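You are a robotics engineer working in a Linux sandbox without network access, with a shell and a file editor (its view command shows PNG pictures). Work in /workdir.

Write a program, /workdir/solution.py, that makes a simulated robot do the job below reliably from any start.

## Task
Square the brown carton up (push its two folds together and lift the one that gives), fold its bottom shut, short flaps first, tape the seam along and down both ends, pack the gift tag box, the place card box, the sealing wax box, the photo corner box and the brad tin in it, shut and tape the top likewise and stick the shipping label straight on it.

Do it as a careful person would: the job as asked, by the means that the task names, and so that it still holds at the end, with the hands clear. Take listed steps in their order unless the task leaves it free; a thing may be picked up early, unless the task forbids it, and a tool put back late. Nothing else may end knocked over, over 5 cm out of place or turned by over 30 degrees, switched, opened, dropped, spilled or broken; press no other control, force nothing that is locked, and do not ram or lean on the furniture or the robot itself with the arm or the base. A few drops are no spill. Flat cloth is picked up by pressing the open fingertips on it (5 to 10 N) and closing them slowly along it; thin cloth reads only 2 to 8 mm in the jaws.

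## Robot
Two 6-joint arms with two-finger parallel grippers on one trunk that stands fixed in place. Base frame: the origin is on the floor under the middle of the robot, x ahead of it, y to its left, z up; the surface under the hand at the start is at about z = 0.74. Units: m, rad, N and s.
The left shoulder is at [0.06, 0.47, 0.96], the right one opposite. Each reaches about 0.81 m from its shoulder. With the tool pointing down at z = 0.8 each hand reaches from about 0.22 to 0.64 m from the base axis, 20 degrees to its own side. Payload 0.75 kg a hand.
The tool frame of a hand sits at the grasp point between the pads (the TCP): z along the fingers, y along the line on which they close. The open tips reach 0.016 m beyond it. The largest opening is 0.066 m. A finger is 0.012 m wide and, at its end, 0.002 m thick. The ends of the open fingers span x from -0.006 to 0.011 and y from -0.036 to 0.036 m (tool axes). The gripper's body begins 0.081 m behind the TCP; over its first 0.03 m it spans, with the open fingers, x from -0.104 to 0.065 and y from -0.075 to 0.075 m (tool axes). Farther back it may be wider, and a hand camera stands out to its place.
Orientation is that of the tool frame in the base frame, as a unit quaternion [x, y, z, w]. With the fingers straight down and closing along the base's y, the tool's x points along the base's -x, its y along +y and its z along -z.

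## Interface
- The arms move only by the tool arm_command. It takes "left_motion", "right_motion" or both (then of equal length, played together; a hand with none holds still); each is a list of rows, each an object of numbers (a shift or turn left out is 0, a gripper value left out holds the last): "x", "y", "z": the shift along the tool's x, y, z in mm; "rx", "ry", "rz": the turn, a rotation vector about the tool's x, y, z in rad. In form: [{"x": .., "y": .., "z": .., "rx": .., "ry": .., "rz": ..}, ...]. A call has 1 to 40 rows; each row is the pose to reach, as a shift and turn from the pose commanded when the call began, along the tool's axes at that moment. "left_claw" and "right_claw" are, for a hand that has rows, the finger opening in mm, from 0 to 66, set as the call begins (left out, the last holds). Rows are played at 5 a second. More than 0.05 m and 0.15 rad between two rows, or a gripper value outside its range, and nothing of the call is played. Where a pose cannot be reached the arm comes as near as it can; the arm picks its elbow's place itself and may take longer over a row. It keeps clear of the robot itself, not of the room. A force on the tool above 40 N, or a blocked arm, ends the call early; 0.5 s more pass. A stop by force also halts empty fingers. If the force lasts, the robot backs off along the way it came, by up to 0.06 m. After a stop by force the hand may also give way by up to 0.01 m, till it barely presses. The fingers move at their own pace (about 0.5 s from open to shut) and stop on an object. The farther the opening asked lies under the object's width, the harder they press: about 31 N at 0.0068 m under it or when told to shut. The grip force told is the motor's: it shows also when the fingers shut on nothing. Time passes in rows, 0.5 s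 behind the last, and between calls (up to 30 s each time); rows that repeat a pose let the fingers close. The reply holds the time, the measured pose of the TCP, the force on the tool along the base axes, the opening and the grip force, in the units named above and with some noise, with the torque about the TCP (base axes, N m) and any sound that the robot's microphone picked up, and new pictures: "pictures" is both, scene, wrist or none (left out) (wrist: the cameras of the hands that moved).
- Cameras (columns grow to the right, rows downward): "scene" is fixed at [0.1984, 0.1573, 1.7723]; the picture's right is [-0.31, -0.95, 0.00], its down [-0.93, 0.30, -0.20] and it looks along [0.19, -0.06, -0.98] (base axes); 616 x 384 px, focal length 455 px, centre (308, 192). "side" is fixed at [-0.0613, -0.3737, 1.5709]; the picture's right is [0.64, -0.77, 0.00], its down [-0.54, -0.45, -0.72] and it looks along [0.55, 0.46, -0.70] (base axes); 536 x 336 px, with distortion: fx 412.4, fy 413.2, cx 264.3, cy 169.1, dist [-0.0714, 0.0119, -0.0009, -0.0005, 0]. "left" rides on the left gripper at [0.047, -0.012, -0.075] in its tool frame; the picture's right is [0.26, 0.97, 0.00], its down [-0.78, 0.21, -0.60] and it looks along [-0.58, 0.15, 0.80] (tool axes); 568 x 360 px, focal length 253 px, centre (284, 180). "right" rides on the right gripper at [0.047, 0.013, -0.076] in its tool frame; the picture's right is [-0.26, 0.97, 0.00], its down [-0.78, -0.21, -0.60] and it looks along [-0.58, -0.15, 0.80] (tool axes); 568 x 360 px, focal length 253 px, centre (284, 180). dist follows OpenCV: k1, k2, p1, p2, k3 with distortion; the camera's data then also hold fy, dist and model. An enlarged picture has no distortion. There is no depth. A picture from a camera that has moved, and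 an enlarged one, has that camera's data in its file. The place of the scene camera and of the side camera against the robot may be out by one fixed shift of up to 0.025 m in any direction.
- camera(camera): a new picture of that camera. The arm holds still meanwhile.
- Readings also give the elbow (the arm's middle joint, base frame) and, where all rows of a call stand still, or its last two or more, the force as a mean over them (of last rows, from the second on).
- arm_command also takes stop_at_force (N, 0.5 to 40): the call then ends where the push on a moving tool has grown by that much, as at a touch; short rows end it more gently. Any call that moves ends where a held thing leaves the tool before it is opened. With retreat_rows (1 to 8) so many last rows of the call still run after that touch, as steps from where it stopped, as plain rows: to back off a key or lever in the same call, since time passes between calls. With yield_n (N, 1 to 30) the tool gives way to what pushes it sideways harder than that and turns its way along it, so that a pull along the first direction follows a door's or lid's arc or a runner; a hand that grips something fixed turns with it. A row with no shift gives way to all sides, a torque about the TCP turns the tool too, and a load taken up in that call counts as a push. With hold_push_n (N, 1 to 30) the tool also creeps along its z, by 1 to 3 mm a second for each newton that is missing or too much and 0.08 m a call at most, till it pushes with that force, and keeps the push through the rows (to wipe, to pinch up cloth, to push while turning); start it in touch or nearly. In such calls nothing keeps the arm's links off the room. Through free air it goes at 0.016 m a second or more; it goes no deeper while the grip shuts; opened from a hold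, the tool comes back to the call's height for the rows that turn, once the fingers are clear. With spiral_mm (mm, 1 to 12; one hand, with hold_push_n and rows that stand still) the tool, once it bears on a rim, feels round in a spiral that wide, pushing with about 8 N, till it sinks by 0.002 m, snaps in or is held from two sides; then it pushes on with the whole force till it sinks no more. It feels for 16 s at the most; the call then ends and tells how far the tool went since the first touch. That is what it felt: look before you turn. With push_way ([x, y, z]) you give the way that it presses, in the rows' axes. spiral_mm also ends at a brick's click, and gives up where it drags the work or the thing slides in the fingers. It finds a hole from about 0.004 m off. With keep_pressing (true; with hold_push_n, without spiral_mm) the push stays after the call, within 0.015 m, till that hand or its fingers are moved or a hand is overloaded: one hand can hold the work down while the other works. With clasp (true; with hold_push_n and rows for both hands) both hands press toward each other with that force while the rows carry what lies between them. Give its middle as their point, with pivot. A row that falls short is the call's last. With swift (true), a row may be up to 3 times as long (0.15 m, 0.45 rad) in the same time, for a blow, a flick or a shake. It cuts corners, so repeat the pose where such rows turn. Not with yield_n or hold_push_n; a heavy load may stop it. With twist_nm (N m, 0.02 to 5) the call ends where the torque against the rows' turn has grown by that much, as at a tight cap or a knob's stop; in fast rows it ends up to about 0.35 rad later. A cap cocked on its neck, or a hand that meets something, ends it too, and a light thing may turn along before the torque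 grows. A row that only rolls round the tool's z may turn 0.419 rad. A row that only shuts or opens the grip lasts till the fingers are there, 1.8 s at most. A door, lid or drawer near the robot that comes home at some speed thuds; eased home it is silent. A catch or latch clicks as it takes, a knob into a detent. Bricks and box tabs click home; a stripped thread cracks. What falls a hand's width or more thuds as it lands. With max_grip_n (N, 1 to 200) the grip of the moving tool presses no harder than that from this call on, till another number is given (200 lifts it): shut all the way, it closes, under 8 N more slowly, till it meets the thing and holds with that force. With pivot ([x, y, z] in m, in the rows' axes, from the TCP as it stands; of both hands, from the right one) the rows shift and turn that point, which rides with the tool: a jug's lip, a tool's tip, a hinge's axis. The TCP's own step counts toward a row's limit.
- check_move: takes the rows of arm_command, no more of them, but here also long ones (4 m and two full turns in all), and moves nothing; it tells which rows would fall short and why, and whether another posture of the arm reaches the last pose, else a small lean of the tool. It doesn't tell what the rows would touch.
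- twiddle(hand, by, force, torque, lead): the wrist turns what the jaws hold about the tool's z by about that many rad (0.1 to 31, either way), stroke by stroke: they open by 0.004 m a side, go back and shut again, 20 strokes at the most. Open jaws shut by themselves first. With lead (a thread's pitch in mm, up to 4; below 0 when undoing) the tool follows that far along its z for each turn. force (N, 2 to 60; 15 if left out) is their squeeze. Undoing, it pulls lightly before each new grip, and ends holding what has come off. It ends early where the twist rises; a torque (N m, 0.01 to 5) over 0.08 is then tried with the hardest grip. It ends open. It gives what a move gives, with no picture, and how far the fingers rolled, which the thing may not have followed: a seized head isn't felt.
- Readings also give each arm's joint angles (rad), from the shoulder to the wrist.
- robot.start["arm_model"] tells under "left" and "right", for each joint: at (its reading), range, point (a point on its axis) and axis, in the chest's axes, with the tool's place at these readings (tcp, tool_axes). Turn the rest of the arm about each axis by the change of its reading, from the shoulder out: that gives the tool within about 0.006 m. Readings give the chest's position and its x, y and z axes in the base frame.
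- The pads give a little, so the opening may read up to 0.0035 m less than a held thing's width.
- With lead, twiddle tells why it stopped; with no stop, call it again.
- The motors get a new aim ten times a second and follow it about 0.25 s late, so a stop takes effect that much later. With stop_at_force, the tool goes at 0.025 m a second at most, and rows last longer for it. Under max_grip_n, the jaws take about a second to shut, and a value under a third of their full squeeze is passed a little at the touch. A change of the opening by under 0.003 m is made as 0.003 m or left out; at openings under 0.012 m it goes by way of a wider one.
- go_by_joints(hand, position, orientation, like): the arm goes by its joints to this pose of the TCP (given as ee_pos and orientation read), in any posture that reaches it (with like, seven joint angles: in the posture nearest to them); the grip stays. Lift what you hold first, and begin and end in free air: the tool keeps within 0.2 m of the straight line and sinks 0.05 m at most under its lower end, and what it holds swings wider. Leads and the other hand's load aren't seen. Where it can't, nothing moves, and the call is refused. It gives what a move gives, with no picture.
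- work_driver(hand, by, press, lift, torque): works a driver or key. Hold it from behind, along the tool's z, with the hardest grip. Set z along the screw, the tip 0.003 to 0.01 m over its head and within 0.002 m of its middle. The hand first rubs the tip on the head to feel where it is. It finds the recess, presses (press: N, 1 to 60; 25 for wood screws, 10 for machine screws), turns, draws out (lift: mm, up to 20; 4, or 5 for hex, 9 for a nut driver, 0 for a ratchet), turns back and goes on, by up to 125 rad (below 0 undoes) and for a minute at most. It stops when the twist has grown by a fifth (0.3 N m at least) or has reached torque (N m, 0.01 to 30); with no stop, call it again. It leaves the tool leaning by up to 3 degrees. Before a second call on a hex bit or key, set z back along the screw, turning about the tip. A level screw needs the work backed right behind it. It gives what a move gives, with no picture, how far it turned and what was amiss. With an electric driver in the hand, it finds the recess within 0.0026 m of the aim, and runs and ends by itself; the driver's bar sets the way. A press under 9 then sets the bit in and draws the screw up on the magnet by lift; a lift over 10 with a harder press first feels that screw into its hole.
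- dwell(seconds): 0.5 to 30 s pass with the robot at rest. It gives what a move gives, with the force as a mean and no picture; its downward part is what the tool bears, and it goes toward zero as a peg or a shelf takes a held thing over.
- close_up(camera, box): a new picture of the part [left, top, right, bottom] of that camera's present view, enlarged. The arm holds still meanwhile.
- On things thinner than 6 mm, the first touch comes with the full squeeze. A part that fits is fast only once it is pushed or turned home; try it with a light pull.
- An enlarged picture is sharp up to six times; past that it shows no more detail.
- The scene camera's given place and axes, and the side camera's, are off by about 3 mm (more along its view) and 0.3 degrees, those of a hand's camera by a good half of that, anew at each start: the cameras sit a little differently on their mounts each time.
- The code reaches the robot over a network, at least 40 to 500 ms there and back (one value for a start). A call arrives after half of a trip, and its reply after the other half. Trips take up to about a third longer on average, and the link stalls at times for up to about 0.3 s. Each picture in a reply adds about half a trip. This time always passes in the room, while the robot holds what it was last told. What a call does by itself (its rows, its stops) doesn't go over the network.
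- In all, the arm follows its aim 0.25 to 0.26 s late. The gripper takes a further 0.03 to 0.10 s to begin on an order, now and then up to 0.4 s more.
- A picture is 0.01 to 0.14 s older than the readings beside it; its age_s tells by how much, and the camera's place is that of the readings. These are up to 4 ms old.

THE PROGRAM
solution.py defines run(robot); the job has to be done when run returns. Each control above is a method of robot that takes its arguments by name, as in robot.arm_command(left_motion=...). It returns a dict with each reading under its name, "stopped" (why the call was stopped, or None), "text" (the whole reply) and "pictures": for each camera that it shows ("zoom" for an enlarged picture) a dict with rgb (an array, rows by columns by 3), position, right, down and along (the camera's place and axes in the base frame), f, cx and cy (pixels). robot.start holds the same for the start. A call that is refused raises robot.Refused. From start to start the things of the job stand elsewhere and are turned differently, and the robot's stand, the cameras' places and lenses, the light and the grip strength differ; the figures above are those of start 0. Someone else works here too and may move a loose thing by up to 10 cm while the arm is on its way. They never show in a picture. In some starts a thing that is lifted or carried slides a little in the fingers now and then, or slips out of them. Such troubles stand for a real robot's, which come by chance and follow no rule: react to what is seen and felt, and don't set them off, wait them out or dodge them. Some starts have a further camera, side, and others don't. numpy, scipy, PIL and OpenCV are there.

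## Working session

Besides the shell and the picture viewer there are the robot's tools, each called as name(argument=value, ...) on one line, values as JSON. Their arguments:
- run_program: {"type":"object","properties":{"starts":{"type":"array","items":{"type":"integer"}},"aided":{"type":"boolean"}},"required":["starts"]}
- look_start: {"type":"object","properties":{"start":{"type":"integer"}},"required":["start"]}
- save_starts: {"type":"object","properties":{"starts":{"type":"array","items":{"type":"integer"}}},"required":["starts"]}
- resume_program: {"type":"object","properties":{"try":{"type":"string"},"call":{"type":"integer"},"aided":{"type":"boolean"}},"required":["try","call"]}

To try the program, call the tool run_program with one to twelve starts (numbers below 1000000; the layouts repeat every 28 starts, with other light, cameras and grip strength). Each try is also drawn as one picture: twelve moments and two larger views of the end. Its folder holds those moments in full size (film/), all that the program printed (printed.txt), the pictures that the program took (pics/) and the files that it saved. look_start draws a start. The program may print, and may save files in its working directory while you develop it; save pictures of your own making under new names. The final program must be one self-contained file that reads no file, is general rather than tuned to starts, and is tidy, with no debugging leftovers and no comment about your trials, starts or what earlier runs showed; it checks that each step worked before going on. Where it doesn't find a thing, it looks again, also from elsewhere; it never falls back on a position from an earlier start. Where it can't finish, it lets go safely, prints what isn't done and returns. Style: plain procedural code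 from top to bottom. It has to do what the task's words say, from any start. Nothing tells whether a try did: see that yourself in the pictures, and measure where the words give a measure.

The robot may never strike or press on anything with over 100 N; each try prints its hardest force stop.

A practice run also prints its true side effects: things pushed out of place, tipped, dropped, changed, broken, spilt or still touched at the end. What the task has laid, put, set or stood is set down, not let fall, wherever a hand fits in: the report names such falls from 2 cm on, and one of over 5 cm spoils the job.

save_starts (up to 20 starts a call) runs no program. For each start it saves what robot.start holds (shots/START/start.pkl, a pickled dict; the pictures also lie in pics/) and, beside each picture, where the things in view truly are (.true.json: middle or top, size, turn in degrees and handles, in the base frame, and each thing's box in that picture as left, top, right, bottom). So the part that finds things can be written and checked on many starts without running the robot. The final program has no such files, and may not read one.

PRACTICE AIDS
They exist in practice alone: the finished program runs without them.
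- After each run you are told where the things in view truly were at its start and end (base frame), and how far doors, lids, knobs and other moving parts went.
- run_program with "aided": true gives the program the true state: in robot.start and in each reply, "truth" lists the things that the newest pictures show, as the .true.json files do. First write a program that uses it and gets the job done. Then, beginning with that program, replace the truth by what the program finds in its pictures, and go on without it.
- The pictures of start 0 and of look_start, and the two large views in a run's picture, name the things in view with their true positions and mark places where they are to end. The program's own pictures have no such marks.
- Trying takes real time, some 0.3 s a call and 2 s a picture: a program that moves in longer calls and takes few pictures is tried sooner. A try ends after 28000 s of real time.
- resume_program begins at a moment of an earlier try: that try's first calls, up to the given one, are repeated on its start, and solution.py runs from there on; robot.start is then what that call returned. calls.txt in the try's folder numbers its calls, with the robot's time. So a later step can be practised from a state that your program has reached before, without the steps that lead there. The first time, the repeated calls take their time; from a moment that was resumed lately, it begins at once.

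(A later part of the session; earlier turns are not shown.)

```bash
cd /workdir; cat src/p3_camera.py
```

```text
# ------------------------------------------------------------------ cameras

CAMERA = {}     # for each camera: the correction of its pose, and its colour balance
MAT_SIZE, MAT_GRID, MAT_TOP = (0.45, 0.6), 0.05, TABLE + 0.0005
MAT_COLOUR = np.array([-0.35, -0.27, np.log(135)])
SURVEY = [[0.6, 0.2, 1.6, 0.0, 1.45, -0.5], [1.2, 0.6, 1.4, -0.8, 1.3, -1.2], [1.0, 0.3, 1.45, 0.4, 1.4, 0.9],
          [0.2, 0.3, 2.1, 2.0, 0.8, 1.4], [1.2, 0.7, 1.3, 2.0, -0.9, 1.3], [0.2, 0.4, 1.9, -1.9, -0.9, -2.3]]


def camera_pose(picture):
    """Where a picture was truly taken from."""
    name, told = picture['camera'], picture['told']
    if name in SIDE:
        q = picture['joints']
        return forward(name, q + ARM[name]['offset']) @ inverse(nominal(name, q)) @ told @ CAMERA[name]['error']
    return told @ CAMERA[name]['error']


def take(name, box=None):
    """A picture from a camera, or an enlarged part of one."""
    if box is None:
        shot = call('camera', camera=name)['pictures'][name]
    else:
        shot = call('close_up', camera=name, box=[int(round(v)) for v in box])['pictures']['zoom']
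    picture = dict(camera=name, rgb=np.asarray(shot['rgb']), f=shot['f'], centre=np.array([shot['cx'], shot['cy']]) - 0.5,
                   told=pose(shot['position'], frame(shot['along'], np.asarray(shot['right']))),
                   joints=joints(name) if name in SIDE else None)
    CAMERA.setdefault(name, dict(error=np.eye(4), balance=None))
    picture['pose'] = camera_pose(picture)
    if box is None:
        CAMERA[name]['whole'] = picture
    return picture


def project(picture, points):
    p = (np.asarray(points, float) - picture['pose'][:3, 3]) @ picture['pose'][:3, :3]
    return picture['centre'] + picture['f'] * p[..., :2] / np.maximum(p[..., 2:], 0.01)


def look_at(points, margin=0.03):
    """An enlarged picture of these points from the scene camera."""
    whole = CAMERA['scene']['whole']
    size = np.array(whole['rgb'].shape[1::-1])
    u = project(whole, points)
    pad = margin * whole['f'] / np.linalg.norm(np.mean(points, 0) - whole['pose'][:3, 3])
    half = size / 2 * np.clip(((np.ptp(u, axis=0) + 2 * pad) / size).max(), 1 / 6, 1)
    middle = np.clip((u.min(0) + u.max(0)) / 2, half, size - half)
    return take('scene', np.r_[middle - half, middle + half])


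def sample(picture, image, points, outside=0):
    """The values of an image at the places where these points show."""
    u = project(picture, points)
    return ndimage.map_coordinates(image, [u[..., 1], u[..., 0]], order=1, cval=outside)


def colours(picture, blur=0.8):
    """Redness and blueness against green, and brightness, as logarithms, with the camera's cast taken out."""
    rgb = np.log(cv2.GaussianBlur(picture['rgb'].astype(np.float32), (0, 0), blur) + 3)
    raw = np.dstack([rgb[..., 0] - rgb[..., 1], rgb[..., 2] - rgb[..., 1], rgb[..., 1]])
    balance = CAMERA[picture['camera']]['balance']
    return np.moveaxis(raw - (0 if balance is None else balance.astype(np.float32)), 2, 0)


def is_mat(picture):
    red, blue, light = colours(picture, 1.5)
    return (red < -0.13) & (red > -0.62) & (blue < -0.11) & (light > 3.3)


def balance_on_mat(pictures):
    CAMERA[pictures[0]['camera']]['balance'] = None
    seen = np.hstack([colours(p, 1.5)[:, ndimage.binary_erosion(is_mat(p), iterations=2)] for p in pictures])
    if seen.shape[1] < 500:
        raise Failed('the cutting mat is not to be seen')
    CAMERA[pictures[0]['camera']]['balance'] = np.median(seen, axis=1) - MAT_COLOUR


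def grid_marks(picture, most=700):
    """Points on the mat's bold lines, as rays in the camera's axes, and the lines' directions there."""
    grey = np.log(picture['rgb'].astype(np.float32).sum(2) + 10)

    def slope(order, sigma=1.0):
        return ndimage.gaussian_filter(grey, sigma, order=order)

    xx, yy, xy = slope((0, 2)), slope((2, 0)), slope((1, 1))
    bend = (xx + yy) / 2 - np.hypot((xx - yy) / 2, xy)
    double = np.where(bend < 0, bend ** 2, 0) * np.exp(1j * np.arctan2(2 * xy, xx - yy))
    along = np.angle(ndimage.gaussian_filter(double.real, 2) + 1j * ndimage.gaussian_filter(double.imag, 2)) / 2
    nx, ny = -np.sin(along), np.cos(along)
    off = -(slope((0, 1)) * nx + slope((1, 0)) * ny) / np.minimum(bend, -1e-6)
    inside = ndimage.binary_erosion(ndimage.binary_closing(is_mat(picture), iterations=2), iterations=3)
    v, u = np.nonzero(inside & (np.abs(off) < 0.6) & (bend < -0.004))
    bold = np.argsort(bend[v, u])[:int(0.35 * len(u))]
    pick = bold[::len(bold) // most + 1]
    v, u = v[pick], u[pick]
    spots = np.c_[u + (off * nx)[v, u], v + (off * ny)[v, u]]
    return (np.c_[(spots - picture['centre']) / picture['f'], np.ones(len(u))],
            np.c_[np.cos(along[v, u]), np.sin(along[v, u]), np.zeros(len(u))])


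def on_mat(picture, rays):
    """Where rays meet the mat, and how far away that is."""
    C = camera_pose(picture)
    d = rays @ C[:3, :3].T
    reach = (C[2, 3] - MAT_TOP) / np.maximum(-d[:, 2], 0.05)
    return C[:2, 3] + d[:, :2] * reach[:, None], reach


def line_slant(picture):
    """For each mark, its line's angle to the nearer axis of the grid, and which coordinate the line fixes."""
    rays, along = picture['marks']
    d = on_mat(picture, rays + 0.002 * along)[0] - on_mat(picture, rays)[0]
    return wrap(np.arctan2(d[:, 1], d[:, 0]), np.pi / 2), (np.abs(d[:, 0]) > np.abs(d[:, 1])).astype(int)


def sort_marks(picture, mat):
    """Keep the marks that run along the grid."""
    slant, axis = line_slant(picture)
    rays = picture['marks'][0]
    keep = (np.abs(slant) < 0.15) & (np.linalg.norm(on_mat(picture, rays)[0] - mat, axis=1) < 0.5)
    picture['lines'] = rays[keep], axis[keep]


def line_phase(picture):
    """Where the lines lie within a square of the grid, in both directions, as sums of complex turns."""
    rays, axis = picture['lines']
    wave = np.exp(2j * np.pi * on_mat(picture, rays)[0] / MAT_GRID)
    return np.array([wave[axis == k, k].sum() for k in (0, 1)])


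def phase_shift(phase):
    return np.angle(phase) / (2 * np.pi) * MAT_GRID


def line_misses(picture, crossing=None):
    """How far each mark is from a line of the grid, in pixels; with no crossing given, only the lines' spacing counts."""
    rays, axis = picture['lines']
    spots, reach = on_mat(picture, rays)
    spots = spots - (phase_shift(line_phase(picture)) if crossing is None else crossing)
    return wrap(spots[np.arange(len(axis)), axis], MAT_GRID) / reach * picture['f']


def adjust(misses, start, spread, softness):
    """Fit values that are known to within spread, heeding no miss that is far over softness."""
    x = start / spread
    for _ in range(4):
        r = misses(x * spread) / softness
        J = np.array([(misses((x + 1e-4 * e) * spread) / softness - r) / 1e-4 for e in np.eye(len(x))]).T
        J[np.abs(J).max(1) > 1e4] = 0
        for _ in range(8):
            weight = 0.2 / (1 + r * r) ** 2
            step = -np.linalg.solve(J.T @ (J * weight[:, None]) + np.eye(len(x)), J.T @ (weight * r) + x)
            x, r = x + step, r + J @ step
    return x * spread


def find_mat(picture):
    xs, ys = np.arange(0, 1.2, 0.005), np.arange(-0.8, 0.8, 0.005)
    green = sample(picture, is_mat(picture).astype(float), corners(xs, ys, (TABLE,))).reshape(len(xs), len(ys))
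    share = ndimage.uniform_filter(green, [round(side / 0.005) for side in MAT_SIZE])
    i, j = np.nonzero(share > share.max() - 0.002)
    return np.array([xs[i].mean(), ys[j].mean()])


def calibrate_arm(hand, views, mat):
    """Find an arm's joint offsets and its stand from its camera's views of the mat. Gives a crossing of the grid."""
    spread = np.array([0.02, 0.008, 0.008, 0.04, 0.04, 0.05] + [0.0012] * 3 + [0.003] * 3 + [0.008, 0.008, 0.002, 0.1, 0.1])
    foot = pose(SHOULDER[hand] - 0.12 * Z)

    def over_views(measure):
        def misses(x):
            ARM[hand]['offset'] = x[:6]
            CAMERA[hand]['error'] = pose(x[6:9], turn_by(x[9:12]))
            MOUNT[hand] = foot @ pose(x[14] * Z, turn_by([x[12], x[13], 0])) @ inverse(foot)
            return np.concatenate([measure(view, x[15:]) for view in views])
        return misses

    x = np.zeros(17)
    for softness in (0.15, 0.05):
        x = adjust(over_views(lambda view, _: line_slant(view)[0]), x, spread, softness)
    for view in views:
        sort_marks(view, mat)
    for softness in (3, 1):
        x = adjust(over_views(lambda view, _: line_misses(view)), x, spread, softness)
    x[15:] = phase_shift(sum(line_phase(view) for view in views))
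    for softness in (6, 2, 0.6, 0.3):
        x = adjust(over_views(line_misses), x, spread, softness)
    over_views(line_misses)(x)
    return x[15:], sum(np.sum(np.abs(line_misses(view, x[15:])) < 1.5) > max(80, 0.45 * len(view['lines'][1])) for view in views)


def calibrate_scene(picture, views, mat, crossing):
    """Find where the scene camera truly is, from the same grid; the mat's outline tells which square is which."""
    spread = np.array([0.02] * 3 + [0.005] * 3)
    told = picture['told'][:3, :3]

    def use(x):
        CAMERA['scene']['error'] = pose(x[:3] @ told, turn_by(x[3:]))
        for seen in [picture, CAMERA['scene']['whole']] + views:
            seen['pose'] = camera_pose(seen)

    def misses(x):
        use(x)
        return line_misses(picture, crossing)

    def phase(height):
        use(np.r_[0, 0, height, 0, 0, 0])
        return line_phase(picture)

    sort_marks(picture, mat)
    height = max(np.arange(-0.04, 0.041, 0.005), key=lambda h: np.abs(phase(h)).sum())
    shift = wrap(crossing - phase_shift(phase(height)), MAT_GRID)
    spots = corners(mat[0] + np.arange(-0.3, 0.3, 0.007), mat[1] + np.arange(-0.38, 0.38, 0.007), (TABLE,))
    near = sum(sample(view, is_mat(view) - 1.0 * (colours(view)[0] > 0.15), spots) for view in views)
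    green = is_mat(picture) - 1.0 * (colours(picture)[0] > 0.15)

    def likeness(x):
        use(x)
        return near @ sample(picture, green, spots)

    squares = corners((-MAT_GRID, 0, MAT_GRID), (-MAT_GRID, 0, MAT_GRID), (0,))
    x = max((np.r_[shift + step[:2], height, 0, 0, 0] for step in squares), key=likeness)
    for softness in (3, 1, 0.5):
        x = adjust(misses, x, spread, softness)
    return np.mean(np.abs(misses(x)) < 1)


def join_arms(crossings):
    """Shift the arms' stands so that both see the grid in the same place."""
    apart = wrap(crossings['left'] - crossings['right'], MAT_GRID)
    for hand, side in SIDE.items():
        MOUNT[hand] = shifted(MOUNT[hand], np.r_[-side * apart / 2, 0])
    return crossings['left'] - apart / 2


def survey(hand, mat, nudge):
    """Calibrate one arm from pictures of the mat."""
    views = []
    for q in SURVEY:
        travel(hand, q + np.array([nudge, 0, 0, 0, 0, nudge]))
        views.append(take(hand))
    park(hand)
    balance_on_mat(views)
    for view in views:
        view['marks'] = grid_marks(view)
    before = ARM[hand]['offset']
    crossing, good = calibrate_arm(hand, views, mat)
    ARM[hand]['q'] = ARM[hand]['q'] + ARM[hand]['offset'] - before
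    return crossing, good, views


def calibrate():
    """Bring both arms and the scene camera into the frame of the cutting mat's grid."""
    BLOCKS['unknown'] = [((0.9, 0, 0), 0.8, 2, 0.82), ((0.95, 0, 0), 0.3, 0.4, 1.05)]
    park()
    whole = take('scene')
    balance_on_mat([whole])
    mat = find_mat(whole)
    picture = look_at(corners(mat[0] + np.array([-0.22, 0.22]), mat[1] + np.array([-0.3, 0.3]), (TABLE,)), 0)
    balance_on_mat([picture])
    picture['marks'] = grid_marks(picture)
    crossings, views = {}, []
    for hand in SIDE:
        for nudge in (0, 0.15, -0.15):
            crossings[hand], good, seen = survey(hand, mat, nudge)
            if good >= 5:
                break
        else:
            raise Failed(f'the {hand} arm could not be calibrated')
        views += seen
    if calibrate_scene(picture, views, mat, join_arms(crossings)) < 0.4:
        raise Failed('the scene camera could not be calibrated')
    STATE['mat'] = find_mat(whole)
```

```bash
cd /workdir; cat src/p4_seeing.py
```

```text
# ------------------------------------------------------------------ seeing

SPOT = {}       # for each thing, where it was last seen: x, y and turn in degrees
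PALETTE = dict(grey=(0.04, -0.08), card=(0.26, -0.4), wood=(0.53, -0.63), orange=(0.45, -1.0), mat=(-0.35, -0.27),
               green=(-0.17, -0.36), pink=(0.21, -0.03), red=(0.85, -0.2), blue=(-0.22, 0.24))
# For each thing to pack: length, width, height and the colours of its box.
ITEMS = {'place card box': (0.095, 0.055, 0.03, 'pink red'), 'gift tag box': (0.09, 0.052, 0.028, 'green mat'),
         'sealing wax box': (0.1, 0.04, 0.024, 'red'), 'photo corner box': (0.06, 0.045, 0.026, 'blue'),
         'brad tin': (0.046, 0.046, 0.022, 'card wood orange')}
TRAY_FLOOR, LABEL_HEIGHT, GUN_MIDDLE = 0.745, 0.815, 0.769
LENGTH, BREADTH, HEIGHT, FLAP = 0.227, 0.153, 0.096, (0.076, 0.072)
# For each way the carton rests: the turn of its axes (length, breadth, toward the open end) and its middle's height.
STANCES = {'lying': (rot(X, -np.pi / 2), TABLE + BREADTH / 2 + 0.001), 'inverted': (np.eye(3), 0.864), 'upright': (np.eye(3), 0.791)}


def share(picture, names):
    """For each pixel, how far it has one of the named colours, from 0 to 1."""
    if 'shares' not in picture:
        red, blue, light = colours(picture)
        far = np.array([(red - r) ** 2 + (blue - b) ** 2 for r, b in PALETTE.values()])
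        weight = np.exp((far.min(0) - far) / 0.015)
        lit = np.clip((light - 3.2) / 0.4, 0, 1)
        shares = picture['shares'] = dict(zip(PALETTE, weight / weight.sum(0) * lit))
        bright = np.clip((light - 4.75) / 0.3, 0, 1)
        shares['white'] = shares['grey'] * bright
        shares['dark'] = 1 - lit + (shares['grey'] + shares['pink']) * (1 - bright)
        shares['pink'] = shares['pink'] * bright
    return sum(picture['shares'][name] for name in names.split())


def clue(picture, names):
    """For each pixel: 1 where it has one of these colours, -1 where it hasn't, 0 where the robot may hide it."""
    return 2 * share(picture, names) - 1 + (0 if 'dark' in names else share(picture, 'dark'))


def paint(picture, parts):
    """An image of which part shows where. A part is (number, points of a convex body); later ones cover earlier ones."""
    image = np.zeros(picture['rgb'].shape[:2], np.uint8)
    for number, points in parts:
        cv2.fillConvexPoly(image, cv2.convexHull(np.round(16 * project(picture, points)).astype(np.int32)), number, shift=4)
    return image


def agreement(picture, parts, clues):
    """How well the parts agree with the clues, one for each number: in sum, and as a mean from -1 to 1."""
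    image = paint(picture, parts)
    u, v, w, h = cv2.boundingRect(image)
    image = image[v:v + h, u:u + w]
    total = sum(float(field[v:v + h, u:u + w][image == k + 1].sum()) for k, field in enumerate(clues))
    return total, total / max(np.count_nonzero(image), 1)


def climb(score, x, steps, rounds=5):
    """Search from x for the highest score, in ever finer steps."""
    x = np.array(x, float)
    best = score(x)
    for moves in (np.diag(steps)[np.flatnonzero(steps)] / 2 ** k for k in range(rounds)):
        for _ in range(15):
            start = x
            for move in list(moves) + [None]:
                for trial in [2 * x - start] if move is None else [x + move, x - move]:
                    value = score(trial)
                    if value > best:
                        best, x = value, trial
                        break
            if x is start:
                break
    return x


def on_plane(picture, pixels, z):
    """The points at this height that show at these pixels."""
    C = picture['pose']
    d = ((np.asarray(pixels) - picture['centre']) / picture['f']) @ C[:3, :2].T + C[:3, 2]
    return C[:3, 3] + d * (z - C[2, 3]) / np.minimum(d[..., 2:], -0.01)


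def scan(picture, model, clues, guess, reach, turns):
    """The place within reach of the guess, and the turn, at which a model agrees best with the clues."""
    found = []
    small = [cv2.resize(field.astype(np.float32), None, fx=0.5, fy=0.5, interpolation=cv2.INTER_AREA) for field in clues]
    z = np.mean(model(guess)[-1][1][:, 2])
    middle = on_plane(picture, np.array(picture['rgb'].shape[1::-1]) / 2, z)
    for turn in turns:
        image = paint(picture, model(np.r_[middle[:2], guess[2] + turn, guess[3:]]))[::2, ::2]
        u, v, w, h = cv2.boundingRect(image)
        anchor = np.clip((project(picture, middle) / 2 - [u, v]).astype(int), 0, [w - 1, h - 1])
        score = sum(cv2.filter2D(field, -1, (image[v:v + h, u:u + w] == k + 1).astype(np.float32), anchor=tuple(anchor.tolist()),
                                 borderType=cv2.BORDER_CONSTANT) for k, field in enumerate(small))
        spots = on_plane(picture, 2 * np.stack(np.indices(score.shape)[::-1], -1), z)[..., :2]
        score[np.linalg.norm(spots - guess[:2], axis=2) > reach] = -1e9
        found.append((score.max(), np.r_[spots.reshape(-1, 2)[score.argmax()], guess[2] + turn, guess[3:]]))
    return max(found, key=lambda option: option[0])[1]


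def disc(x, y, radius, heights):
    return np.array([[x + radius * np.cos(a), y + radius * np.sin(a), z] for a in np.arange(16) * np.pi / 8 for z in heights])


def shape_of(name):
    """A thing's parts in its own frame, and the colours that they show in."""
    if name == 'tape gun':
        return [(1, corners((-0.19, -0.062), (-0.037, -0.017), (0.757, 0.781))), (2, disc(0, 0, 0.053, (0.748, 0.797))),
                (1, disc(0, 0, 0.037, (0.798,)))], ['blue', 'orange wood card']
    if name == 'label':
        return [(1, corners((-0.025, 0.08), (-0.052, 0.052), (LABEL_HEIGHT,))),
                (2, corners((-0.057, 0.057), (-0.038, 0.038), (LABEL_HEIGHT,)))], ['dark', 'white']
    if name == 'stuck label':
        top = STANCES['upright'][1] + HEIGHT / 2 + 0.002
        return [(1, corners((-0.07, 0.07), (-0.051, 0.051), (top,))),
                (2, corners((-0.057, 0.057), (-0.038, 0.038), (top,)))], ['card wood orange', 'white']
    if name == 'tray':
        return [(1, corners((-0.145, 0.145), (-0.1, 0.1), (TABLE, 0.751)))], ['card white pink red blue green']
    length, breadth, height, paints = ITEMS[name]
    a, b, top = length / 2, breadth / 2, TRAY_FLOOR + height
    if length == breadth:
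        return [(1, disc(0, 0, a + 0.01, (top,))), (2, disc(0, 0, a - 0.0055, (top,)))], [paints, 'white']
    return [(1, corners((-a, a), (-b, b), (TRAY_FLOOR, top))),
            (2, corners((0.0065 - a, a - 0.0065), (0.0065 - b, b - 0.0065), (top,)))], [paints, 'white']


def find(name, picture, guess, reach=0.0, swing=0):
    """Where a thing is in a picture, within reach and swing of the guess, and how well it matches there."""
    parts, paints = shape_of(name)
    clues = [clue(picture, names) for names in paints]

    def model(spot):
        return [(number, apply(placed(spot), points)) for number, points in parts]

    if reach:
        guess = scan(picture, model, clues, np.array(guess, float), reach, np.arange(-swing, swing + 1, 8))
    spot = climb(lambda x: agreement(picture, model(x), clues)[0], guess, [0.004, 0.004, 4 * (name != 'brad tin')])
    return spot, agreement(picture, model(spot), clues)[1]


def around(spot, reach, top=0.8):
    return corners(spot[0] + np.array([-reach, reach]), spot[1] + np.array([-reach, reach]), (TABLE, top))


def part_of(spot, x, y, a, b, top, turn=0):
    """A box to keep clear of, given in the frame of a thing."""
    return (*apply(placed(spot), [x, y, 0])[:2], spot[2] + turn), a, b, top


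def remember(name, spot):
    SPOT[name] = np.array(spot, float)
    if name == 'tape gun':
        BLOCKS[name] = [part_of(spot, 0, 0, 0.052, 0.022, 0.802, turn) for turn in (0, 45, 90, 135)] + [
            part_of(spot, -0.126, -0.027, 0.066, 0.012, 0.784), part_of(spot, 0.075, -0.043, 0.045, 0.03, 0.798)]
    elif name == 'label':
        BLOCKS['feeder'] = [part_of(spot, 0.026, 0, 0.062, 0.062, LABEL_HEIGHT)]
    elif name == 'tray':
        BLOCKS[name] = [part_of(spot, 0, 0, 0.145, 0.1, 0.752)]
    else:
        length, breadth, height, _ = ITEMS[name]
        BLOCKS[name] = [part_of(spot, 0, 0, length / 2, breadth / 2, TRAY_FLOOR + height)]


def look_for(name, guess=None, reach=0.13, swing=40):
    """Find a thing with the scene camera: first widely, then close up; if need be once more, with the hands away."""
    guess = SPOT[name] if guess is None else guess
    size = np.abs(np.vstack([points for _, points in shape_of(name)[0]])[:, :2]).max()
    for wider in (0, 0.1):
        spot = find(name, look_at(around(guess, reach + wider + size / 2), 0), guess, reach + wider, swing)[0]
        picture = look_at(np.vstack([apply(placed(spot), points) for _, points in shape_of(name)[0]]), 0.04)
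        spot, match = find(name, picture, spot, 0.03, 8)
        if match > 0.3:
            return remember(name, spot)
        park(*[hand for hand in SIDE if not len(ARM[hand]['held'])])
    raise Failed(f'the {name} is not to be seen')


def apart(a, b):
    """How far two spots are from each other, a degree counting as 2 mm."""
    return np.linalg.norm(np.subtract(a[:2], b[:2])) + 0.002 * abs(a[2] - b[2])


def still_in_view(name, hand):
    """From over a thing, see whether it has stayed where it was: with the hand's camera or, in doubt, the scene camera."""
    before = SPOT[name]
    for look in (lambda: take(hand), lambda: look_at(around(before, 0.1), 0)):
        spot, match = find(name, look(), before)
        along, across, _ = np.abs(apply(inverse(placed(before)), np.r_[spot[:2], 0]))
        if match > 0.15 and along < 0.012 and across < 0.005 and abs(spot[2] - before[2]) < 8:
            return True
    return False


def find_leaflet():
    """Keep clear of the leaflet that stands on the far side of the mat: all that is white there."""
    mat = STATE['mat']
    picture = CAMERA['scene']['whole']
    spots = corners(mat[0] + np.arange(0.05, 0.3, 0.005), mat[1] + np.arange(-0.24, 0.24, 0.005), (TABLE,))
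    white = spots[sample(picture, ndimage.minimum_filter(share(picture, 'white'), 3), spots) > 0.5]
    if len(white) < 50:
        return
    near, turn = max((np.percentile((white[:, :2] - mat) @ heading(t)[:2], 0.5), t) for t in range(-30, 31, 3))
    BLOCKS['leaflet'] = [part_of((*mat, turn), near + 0.1 + 0.3 * rise, 0, 0.1, 0.22, TABLE + rise + 0.09) for rise in (0, 0.09, 0.18)]


def carton_parts(stance, x):
    """The carton's panels. x holds its spot, the angle between its walls and how far each flap of the open end is shut."""
    if stance == 'flat':
        return [(1, apply(placed(x), corners((-0.185, 0.185), (-0.123, 0.123), (TABLE, TABLE + 0.009))))]
    axes, middle = STANCES[stance]
    side = BREADTH * heading(min(x[3], 91) if stance == 'lying' else x[3])
    ring = np.array([-LENGTH * X - side, LENGTH * X - side, LENGTH * X + side, -LENGTH * X + side]) / 2
    T = placed(x, middle - (stance == 'lying') * (BREADTH - side[1]) / 2) @ pose([0, 0, 0], axes)
    panels = []
    for k in range(4):
        edge = ring[[k, (k + 1) % 4]]
        inward = np.cross(Z, unit(edge[1] - edge[0]))
        hinge = edge + 0.004 * unit(edge[1] - edge[0]) * [[1], [-1]]
        panels.append(np.vstack([edge + HEIGHT / 2 * Z, edge - HEIGHT / 2 * Z]))
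        for end, angle in ((1, x[4 + k] * DEG), (-1, np.pi / 2 * STATE['taped'])):
            out = FLAP[k % 2] * (end * Z * np.cos(angle) + inward * np.sin(angle))
            panels.append(np.vstack([hinge, hinge + out]) + end * HEIGHT / 2 * Z)
    return [(1, apply(T, panel)) for panel in panels]


def card_clue(picture):
    """Where a picture shows the carton. Before the mat, all that is brown is taken for it."""
    mat = paint(picture, [(1, corners(*[m + np.array([0.01 - s / 2, s / 2 - 0.01]) for m, s in zip(STATE['mat'], MAT_SIZE)], (TABLE,)))])
    others = paint(picture, [(1, apply(placed(spot), corners((-a - 0.004, a + 0.004), (-b - 0.004, b + 0.004), (TABLE, top))))
                             for name in ('tray', 'tape gun') for spot, a, b, top in BLOCKS.get(name, [])])
    first = CAMERA['scene']['whole']
    behind = sample(first, share(first, 'card'), on_plane(picture, np.stack(np.indices(mat.shape)[::-1], -1), TABLE))
    brown = np.where(mat, share(picture, 'card wood orange'), share(picture, 'card') * (1 - behind) - 0.4 * share(picture, 'wood'))
    return brown * (others == 0) - share(picture, 'mat green blue') - 0.5 * share(picture, 'white')


def fit_carton(pictures, stance, guess, reach, swing):
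    """The carton's spot, wall angle and flap angles in these pictures, and how well it matches there: as a mean and in sum."""
    clues = [[card_clue(picture)] for picture in pictures]
    area = sum(np.count_nonzero(paint(picture, carton_parts(stance, guess))) for picture in pictures)
    spread = np.array([10] + [20] * 4)

    def score(x):
        if abs(x[2] - guess[2]) > swing + 15:
            return -np.inf
        parts = carton_parts(stance, x)
        seen = sum(agreement(picture, parts, fields)[0] for picture, fields in zip(pictures, clues))
        return seen / area - 0.002 * np.sum(((x - guess)[3:] / spread) ** 2)

    x = guess
    if reach:
        x = scan(pictures[0], lambda y: carton_parts(stance, y), clues[0], guess, reach, np.arange(-swing, swing + 1, 6))
    x = climb(score, x, [0.008, 0.008, 4] + [0] * 5, 2)
    x = climb(score, x, [0.004, 0.004, 2] + [8 * (stance != 'flat')] * 5, 4)
    total, match = agreement(pictures[0], carton_parts(stance, x), clues[0])
    return x, match, total


def at(spot, along, across, z):
    """A point given along the carton (to the left), across it (away from the robot) and by its height."""
    return np.r_[spot[:2], z] + along * heading(spot[2]) + across * heading(spot[2] - 90)


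def expect_carton(stance, spot, flaps=None, wall=90):
    """Note how the carton rests. Its flaps count from the right-hand wall's end on: long, short, long, short."""
    SPOT['carton'] = np.r_[spot[:3], wall, SPOT['carton'][4:] if flaps is None else flaps]
    STATE['stance'] = stance
    body = apply(inverse(placed(spot)), np.vstack([points for _, points in carton_parts(stance, SPOT['carton'])]))
    low, high = body.min(0), body.max(0)
    BLOCKS['carton'] = [part_of(spot, *(low + high)[:2] / 2, *(high - low)[:2] / 2, high[2])]


def see_carton(reach=0.12, swing=18, walls=()):
    """Find the carton near where it is expected. Gives its spot, its walls' angle and its flaps' angles."""
    stance, guess = STATE['stance'], SPOT['carton']
    for wider in (0, 0.1):
        picture = look_at(around(guess, 0.14 + reach / 2 + wider, BLOCKS['carton'][0][3]), 0)
        seen, match, _ = max((fit_carton([picture], stance, np.r_[guess[:3], wall, guess[4:]], reach + wider, swing + 300 * wider)
                              for wall in walls or guess[3:4]), key=lambda fit: fit[2])
        if np.linalg.norm((seen - guess)[:2]) > 0.04:
            picture = look_at(around(seen, 0.18, BLOCKS['carton'][0][3]), 0)
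            seen, match, _ = fit_carton([picture], stance, np.r_[seen[:4], guess[4:]], 0, 0)
        if match > 0.35:
            expect_carton(stance, seen, wall=seen[3])
            return seen
        park(*[hand for hand in SIDE if not len(ARM[hand]['held'])])
    raise Failed('the carton is not to be seen')


def look_round():
    """Find all the things of the job."""
    x, y = STATE['mat']
    STATE['taped'] = False
    look_for('tape gun', (x, y - 0.28, 0), 0.2)
    look_for('label', (x - 0.05, y - 0.45, 0), 0.2, 56)
    picture = look_at(around((x - 0.03, y + 0.35), 0.2), 0)
    for name in ITEMS:
        remember(name, find(name, picture, (x - 0.03, y + 0.35, 0), 0.22, 40)[0])
    remember('tray', find('tray', picture, np.r_[np.median([SPOT[name][:2] for name in ITEMS], 0), 0], 0.08, 16)[0])
    find_leaflet()
    BLOCKS.pop('unknown', None)
    expect_carton('flat', (x - 0.04, y, 90), np.zeros(4))
    see_carton(0.2, 42)
```

```bash
cd /workdir; cat src/p5_carton.py src/p6_flaps.py
```

```text
# ------------------------------------------------------------------ squaring and turning the carton

PLACE = {}      # where on the table each part of the job is done


def come_near(ways, opening):
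    """Bring both hands to the start of their ways, which is in free air."""
    for hand, way in ways.items():
        approach(hand, way)
    jaws(left=opening, right=opening)


def still_there():
    """With the hands near it, see whether the carton has stayed where it was."""
    before = SPOT['carton']
    return apart(see_carton(), before) < 0.012


def rise(*hands, by=0.1):
    for hand in hands:
        push(hand, np.zeros(3))
    go(**{hand: shifted(aim(hand), by * Z) for hand in hands})


def clasp(spot, across, z, turned, off):
    """Both hands flat on the carton's end walls, so far off them, having turned it away from the robot by so much."""
    a = heading(spot[2])
    forth = rot(a, turned * DEG) @ heading(spot[2] - 90)
    poses = {}
    for hand, side in SIDE.items():
        R = frame(-side * a * np.cos(10 * DEG) + forth * np.sin(10 * DEG), forth)
        poses[hand] = pose(at(spot, side * (LENGTH / 2 + off), across, z) - R @ [-0.004, 0, 0.015], R)
    return poses


def clasp_spare(spot, across, z):
    ways = together([clasp(spot, across, z, 0, 0.02), clasp(spot, across, z, 0, -0.008), clasp(spot, across, 0.915, 90, 0)])
    return min(spare(hand, way, 0.046, ('carton',)) for hand, way in ways.items())


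def plan_middle():
    """Choose the place between the tray and the tape gun where the carton is turned over."""
    near = max(STATE['mat'][0] - MAT_SIZE[0] / 2 + 0.08, 0.4)
    spots = [np.array([x, SPOT['tray'][1] - y, 90]) for x in near + np.arange(0, 0.07, 0.02) for y in np.arange(0.24, 0.33, 0.01)]
    PLACE['middle'] = max(spots, key=lambda spot: clasp_spare(spot, 0, 0.853) - 0.5 * spot[0])


def floor_room(spot):
    """How far the carton would be from the other things if it stood at this spot."""
    a, b = (0.185, 0.123) if STATE['stance'] == 'flat' else (LENGTH / 2, BREADTH / 2)
    return clearance(apply(placed(spot), shell((-a, a), (-b, b), (0.745, 0.746), 0.03)), ('table', 'carton'))


def floor_path(goal):
    """Spots from the carton's place to the goal that keep it clear of the other things."""
    spot, t = SPOT['carton'][:3], np.linspace(0, 1, 9)[:, None]
    paths = [spot + (goal - spot) * np.minimum(1, t * pace) for pace in ([1, 1, 1], [1, 1, 2], [2, 2, 1])]
    return max(paths, key=lambda path: min(0.02, *map(floor_room, path[1:])))


def slide_flat(goal):
    """Press two fingertips on the flat carton and slide it to the goal."""
    path, ways = floor_path(goal), {}
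    for hand, side in SIDE.items():
        points = [at(step, 0.07 * side, 0, TABLE + 0.014) for step in path]
        points = [points[0] + 0.06 * Z, points[0] + 0.012 * Z] + points
        ways[hand] = choose(hand, [[touch(p, tool(bearing(points[6] - SHOULDER[hand]) + turn, tilt)) for p in points]
                                   for tilt in (25, 35, 45) for turn in (0, 20 * side)], 0, ('table', 'carton'))
        approach(hand, ways[hand])
    jaws(left=0, right=0)
    if not still_there():
        return
    go(**{hand: way[1] for hand, way in ways.items()})
    for hand in SIDE:
        push(hand, -6 * Z)
    go(0.008, **{hand: way[2] for hand, way in ways.items()})
    go(0.012, **{hand: way[3:] for hand, way in ways.items()})
    behind = {hand: (aim(hand) - actual(hand))[:3, 3] * [1, 1, 0] for hand in SIDE}
    go(0.012, **{hand: shifted(aim(hand), np.clip(behind[hand], -0.015, 0.015)) for hand in SIDE})
    rise(*SIDE, by=0.08)
    expect_carton('flat', goal)


def fold_tool(spot, hand, tilt, turn=0):
    return tool(spot[2] + 90 + 90 * SIDE[hand] + turn, tilt, -90 * SIDE[hand])


def folds(spot, angle, squeeze=0.0, slid=0.0, height=0.7488):
    """Where the fingertips hold the two folds with the walls at this angle, if they aim into them by squeeze."""
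    across, sunk = -0.025 - squeeze / 2, np.interp(angle, (20, 60, 100, 130), (0, 0.005, 0.005, 0))
    low = TABLE + np.interp(angle, (25, 70), (0.0025, 0.0055))
    high = max(height, 0.7435 - sunk + 0.15 * np.sin(angle * DEG))
    return dict(left=at(spot, 0.18 + slid - squeeze, across, low + squeeze / 5),
                right=at(spot, -0.042 + slid + squeeze - 0.15 * np.cos(angle * DEG), across, high + squeeze / 5))


def fold_ways(spot, hand, angle=0, height=0.7488):
    """Ways for a hand to come down beside its fold."""
    p = folds(spot, angle, -0.012 * (angle > 0), 0, height)[hand] + 0.012 * (hand == 'left') * heading(spot[2])
    return [[tip(p + up * Z, fold_tool(spot, hand, tilt, turn)) for up in (0.08, 0.014, 0)]
            for turn in (0, 15 * SIDE[hand]) for tilt in ((33, 30) if hand == 'left' else (30, 26))]


def fold_room(spot):
    return min(floor_room(spot), *[room(hand, fold_ways(spot, hand)[1][2:], 0, ('table', 'carton')) for hand in SIDE])


def open_out(height):
    """Push the two folds together, lift the right one, which gives, and take it well over the top, as it springs back."""
    spot, start = SPOT['carton'][:3], SPOT['carton'][3] * (STATE['stance'] == 'lying')
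    if start:
        spot = np.r_[at(spot, 0.075 * np.cos(start * DEG) - 0.07, 0, 0)[:2], spot[2]]
    a, drift = heading(spot[2]), np.clip(PLACE['middle'][1] - spot[1] - 0.07, -0.06, 0) * (start < 60)
    ways = {hand: choose(hand, fold_ways(spot, hand, start, height), 0, ('table', 'carton'), 0.04) for hand in SIDE}
    high = choose('right', [[tip(folds(spot, angle, 0, drift)['right'], fold_tool(spot, 'right', 45, turn)) for angle in (90, 140)]
                            for turn in (0, -15, -30)], 0, ('carton',))[0]

    def hands(angles, squeezes):
        stations = []
        for angle, squeeze in np.broadcast(angles, squeezes):
            tips = folds(spot, angle, squeeze / 1000, drift * np.interp(angle, (60, 90), (0, 1)), height)
            lean = between(ways['right'][-1], high, np.interp(angle, (max(start, 30), 130), (0, 1)))
            stations.append(dict(left=tip(tips['left'], ways['left'][-1][:3, :3]), right=tip(tips['right'], lean[:3, :3])))
        return together(stations)

    def span():
        return np.linalg.norm(apply(actual('left'), FINGERTIP) - apply(actual('right'), FINGERTIP))

    approach('left', ways['left'])
    approach('right', ways['right'] + hands([90, 140], 0)['right'])
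    jaws(left=0, right=0)
    if not still_there():
        return
    go(0.015, **{hand: way[1] for hand, way in ways.items()})
    let_down(0.005, **{hand: way[2] for hand, way in ways.items()})
    if not start:
        go(0.004, left=hands([0], 4)['left'])
        go(0.005, **hands([0], 14))
        flat = span()
        go(0.01, **hands([4, 6, 8, 10, 12, 15, 18, 21, 25], [15, 16, 17, 18, 18, 15, 12, 10, 8]))
        if not 0.004 < flat - span() < 0.015:
            go(0.01, **hands([15, 8, 3, 0, 0], [10, 10, 10, 6, -3]))
            return rise(*SIDE, by=0.08)
    go(0.012, **hands(np.r_[np.arange(start or 29, 94, 3), 95], 4))
    go(0.02, left=[shifted(aim('left'), 0.01 * a + 0.03 * Z), shifted(aim('left'), 0.14 * a + 0.18 * Z)])
    go(0.015, right=hands([*range(100, 141, 5), 140, *range(135, 94, -5)], 2)['right']
       + [shifted(hands([92], 0)['right'][0], 0.05 * Z - 0.02 * a)])
    expect_carton('lying', np.r_[at(spot, 0.06 + drift, 0, 0)[:2], spot[2]], wall=80)


def square_up():
    plan_middle()
    x = PLACE['middle'][0]
    goal = max((np.array([x, y, 90]) for y in SPOT['tray'][1] - np.arange(0.3, 0.37, 0.005)),
               key=lambda spot: fold_room(spot) + 0.1 * floor_room(spot))
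    for height in (0.7488, 0.7488, 0.7503, 0.7473, 0.7488, 0.7515, 0.746):
        for _ in range(4 * (STATE['stance'] == 'flat')):
            if apart(SPOT['carton'], goal) < 0.02 and fold_room(SPOT['carton']) > min(0.005, fold_room(goal) - 0.002):
                break
            slide_flat(goal)
            see_carton()
        open_out(height)
        park()
        if STATE['stance'] == 'flat':
            see_carton()
            continue
        seen = see_carton(walls=(80, 55, 30, 8))
        if seen[3] > 70:
            return
        if seen[3] < 10:
            expect_carton('flat', seen)
            see_carton()
    raise Failed('the carton did not open out')


def turn_over(across, z, goal, goal_z, top):
    """Clasp the carton by its end walls and give it a quarter turn. The goal is where the clasped points end up."""
    for _ in range(3):
        spot = SPOT['carton'][:3]
        start = np.r_[at(spot, 0, across, 0)[:2], spot[2]]
        stations = [clasp(start, 0, z + 0.12, 0, 0.04), clasp(start, 0, z, 0, 0.024), clasp(start, 0, z, 0, -0.008),
                    clasp(start, 0, top, 0, -0.008)]
        stations += [clasp(start + (goal - start) * t / 90, 0, top, t, -0.008) for t in range(5, 91, 5)]
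        stations += [clasp(goal, 0, goal_z, 90, -0.008), clasp(goal, 0, goal_z, 90, 0.025), clasp(goal, 0, goal_z + 0.13, 90, 0.04)]
        come_near(together(stations), 0.046)
        if still_there():
            break
    go(**stations[1])
    settle(*SIDE)
    go(0.005, **stations[2])
    go(0.015, **together(stations[3:-3]))
    go(0.008, **together(stations[-3:-1]))
    go(**stations[-1])
    park()


def stand_on_top():
    goal = PLACE['middle']
    turn_over(0, 0.853, goal + [0.025, 0, 0], 0.864, 0.92)
    expect_carton('inverted', goal - [0.01, 0, 0])
    see_carton()


def swinging_ways(hand, spot, end, line, reach, count=2):
    """Ways for shut fingertips to push a wall round, ahead of its middle, then close in on it and shift it to the end spot."""
    side, turn = SIDE[hand], end[2] - spot[2]
    stations = [(0, 0, 0.02, 0.05), (0, 0, 0.02, 0), *[(t, 0, 0.003, 0) for t in np.linspace(0, 1, count)],
                (1, 0, -0.004, 0), (1, 1, -0.004, 0), (1, 1, 0.02, 0), (1, 1, 0.02, 0.05)]

    def fingers(turned, shift, off, up, tilt, follow):
        now, lead = line + turned * turn, np.clip((1 - turned) * turn, -22, 22)
        p = on_top(spot + shift * (end - spot), 0, 0, up - 0.022) + side * (reach + off) / np.cos(lead * DEG) * heading(now + lead)
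        return tip(p, tool(follow * (now - 90) - 90 * side, tilt))

    return [[fingers(*station, tilt, follow) for station in stations] for follow in (0.5, 0.3) for tilt in (45, 38, 55)]


def best_stroke(goal):
    """How much nearer to the goal one stroke brings the carton, the line of the fingertips, their reach, and where it ends."""
    spot, strokes = SPOT['carton'][:3], []
    for quarter, reach in ((0, LENGTH / 2), (90, BREADTH / 2)):
        line = (spot[2] + quarter) % 180
        turn = np.clip(line + goal[2] - spot[2], 36, 144) - line
        along = heading(line + turn)
        end = spot + along * (along @ (goal - spot)) + turn * Z
        strokes.append(((apart(spot, goal) - apart(end, goal)) * (abs(line - 90) < 62), line, reach, end))
    return max(strokes, key=lambda stroke: stroke[0])


def swing_to(goal):
    """Take the carton between two fingertips and turn it, stroke by stroke, until it stands at the goal."""
    for _ in range(9):
        gain, line, reach, end = best_stroke(goal)
        if gain < 0.014:
            return park()
        ways = {hand: choose(hand, swinging_ways(hand, SPOT['carton'][:3], end, line, reach, 19), 0, ('carton',)) for hand in SIDE}
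        come_near(ways, 0)
        if not still_there():
            continue
        go(**{hand: way[1] for hand, way in ways.items()})
        go(0.006, **{hand: way[2] for hand, way in ways.items()})
        go(0.012, **{hand: way[3:] for hand, way in ways.items()})
        expect_carton(STATE['stance'], end)
        see_carton()
    raise Failed('the carton could not be turned round')


def stand_upright():
    goal = PLACE['middle']
    swing_to(goal)
    turn_over(-0.03, 0.864, goal + [0.02, 0, 0], 0.8465, 0.915)
    STATE['taped'] = True
    expect_carton('lying', goal + [0.02, 0, 0], np.zeros(4))
    see_carton()
    turn_over(-0.033, 0.851, goal + [0.0325, 0, 0], 0.824, 0.9)
    expect_carton('upright', goal)
    see_carton()


# ------------------------------------------------------------------ folding the flaps

def on_top(spot, along, across, up):
    """A point given along and across the carton, and by its height over the shut flaps."""
    return at(spot, along, across, STANCES[STATE['stance']][1] + 0.0495 + up)


def drag_way(path):
    """The left hand pinches the near long flap, takes the carton along the path and leaves it."""
    way = [tip(on_top(spot, 0.02, -0.075, 0.045), tool(spot[2] + 180, 45)) for spot in path]
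    return [shifted(way[0], 0.07 * Z)] + way + [shifted(way[-1], 0.07 * Z)]


def drag_to(goal):
    for _ in range(5):
        if apart(SPOT['carton'], goal) < 0.018:
            return
        way = drag_way(floor_path(goal))
        approach('left', way, 0.04)
        if not still_there():
            continue
        go(0.015, left=way[1])
        settle('left')
        jaws(left=0)
        go(0.01, 0.05, left=way[2:-1])
        settle('left')
        jaws(left=0.03)
        go(0.02, left=way[-1])
        expect_carton(STATE['stance'], goal)
        park('left')
        see_carton()
    raise Failed('the carton could not be moved to where it is taped')


def crease_ways(spot, hand):
    """Ways for a hand to fold its short flap in with one finger, until both fingers stand astride the end wall."""
    arc = np.arange(0, 131, 10) * DEG
    inner = [(0.16, 0.11), (0.135, 0.04), *zip(0.11 - 0.042 * np.sin(arc) + 0.008 * np.cos(arc), 0.042 * np.cos(arc)),
             (0.075, -0.029), (0.075, 0.11)]
    return [[tip(on_top(spot, SIDE[hand] * (along + 0.033), 0.01 + 0.001 * tilt, up), tool(spot[2] - 90, tilt))
             for along, up in inner] for tilt in (10, 18, 25)]


def fold_short_flaps():
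    """Fold both short flaps in and crease them against the end walls, so that they stay down."""
    for _ in range(3):
        ways = {hand: choose(hand, crease_ways(SPOT['carton'], hand), 0.066, ('carton',)) for hand in SIDE}
        come_near(ways, 0.066)
        if still_there():
            break
    go(0.02, **{hand: way[1] for hand, way in ways.items()})
    go(0.009, **{hand: way[2:-1] for hand, way in ways.items()})
    settle(*SIDE)
    jaws(left=0.016, right=0.016)
    jaws(left=0.011, right=0.011)
    jaws(left=0.066, right=0.066)
    go(0.02, **{hand: way[-1] for hand, way in ways.items()})
    expect_carton(STATE['stance'], SPOT['carton'], SPOT['carton'][4:] * [1, 0, 1, 0] + [0, 90, 0, 90])


def long_flap_way(spot, hand, angles):
    """A fingertip on a long flap, the left hand's on the far one, as it goes through these angles."""
    side, arc = SIDE[hand], np.array(angles) * DEG
    outer = [(0.12, 0.12), (0.1, 0.058), *zip(0.075 - 0.058 * np.sin(arc) + 0.004 * np.cos(arc), 0.058 * np.cos(arc) + 0.004 * np.sin(arc))]
    return [tip(on_top(spot, 0, side * across, up), tool(spot[2] + 25 + 90 * side, 48)) for across, up in outer]


def fold_long_flaps():
    """Fold both long flaps down together. Tells whether they went all the way."""
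    for _ in range(3):
        ways = {hand: long_flap_way(SPOT['carton'], hand, range(0, 96, 5)) for hand in SIDE}
        come_near(ways, 0)
        if still_there():
            break
    go(0.02, **{hand: way[1] for hand, way in ways.items()})
    go(0.01, **{hand: way[2:] for hand, way in ways.items()})
    short = max(gap(actual(hand), aim(hand))[0] for hand in SIDE)
    go(0.02, **{hand: way[-3:5:-2] + way[:1] for hand, way in ways.items()})
    expect_carton(STATE['stance'], SPOT['carton'], [45, 90, 45, 90])
    park()
    return short < 0.014 and see_carton()[[4, 6]].min() > 28


def fold_shut():
    plan_taping()
    drag_to(PLACE['taping'])
    for _ in range(3):
        fold_short_flaps()
        park()
        see_carton()
        if fold_long_flaps():
            return
    raise Failed('the flaps do not go down')
```

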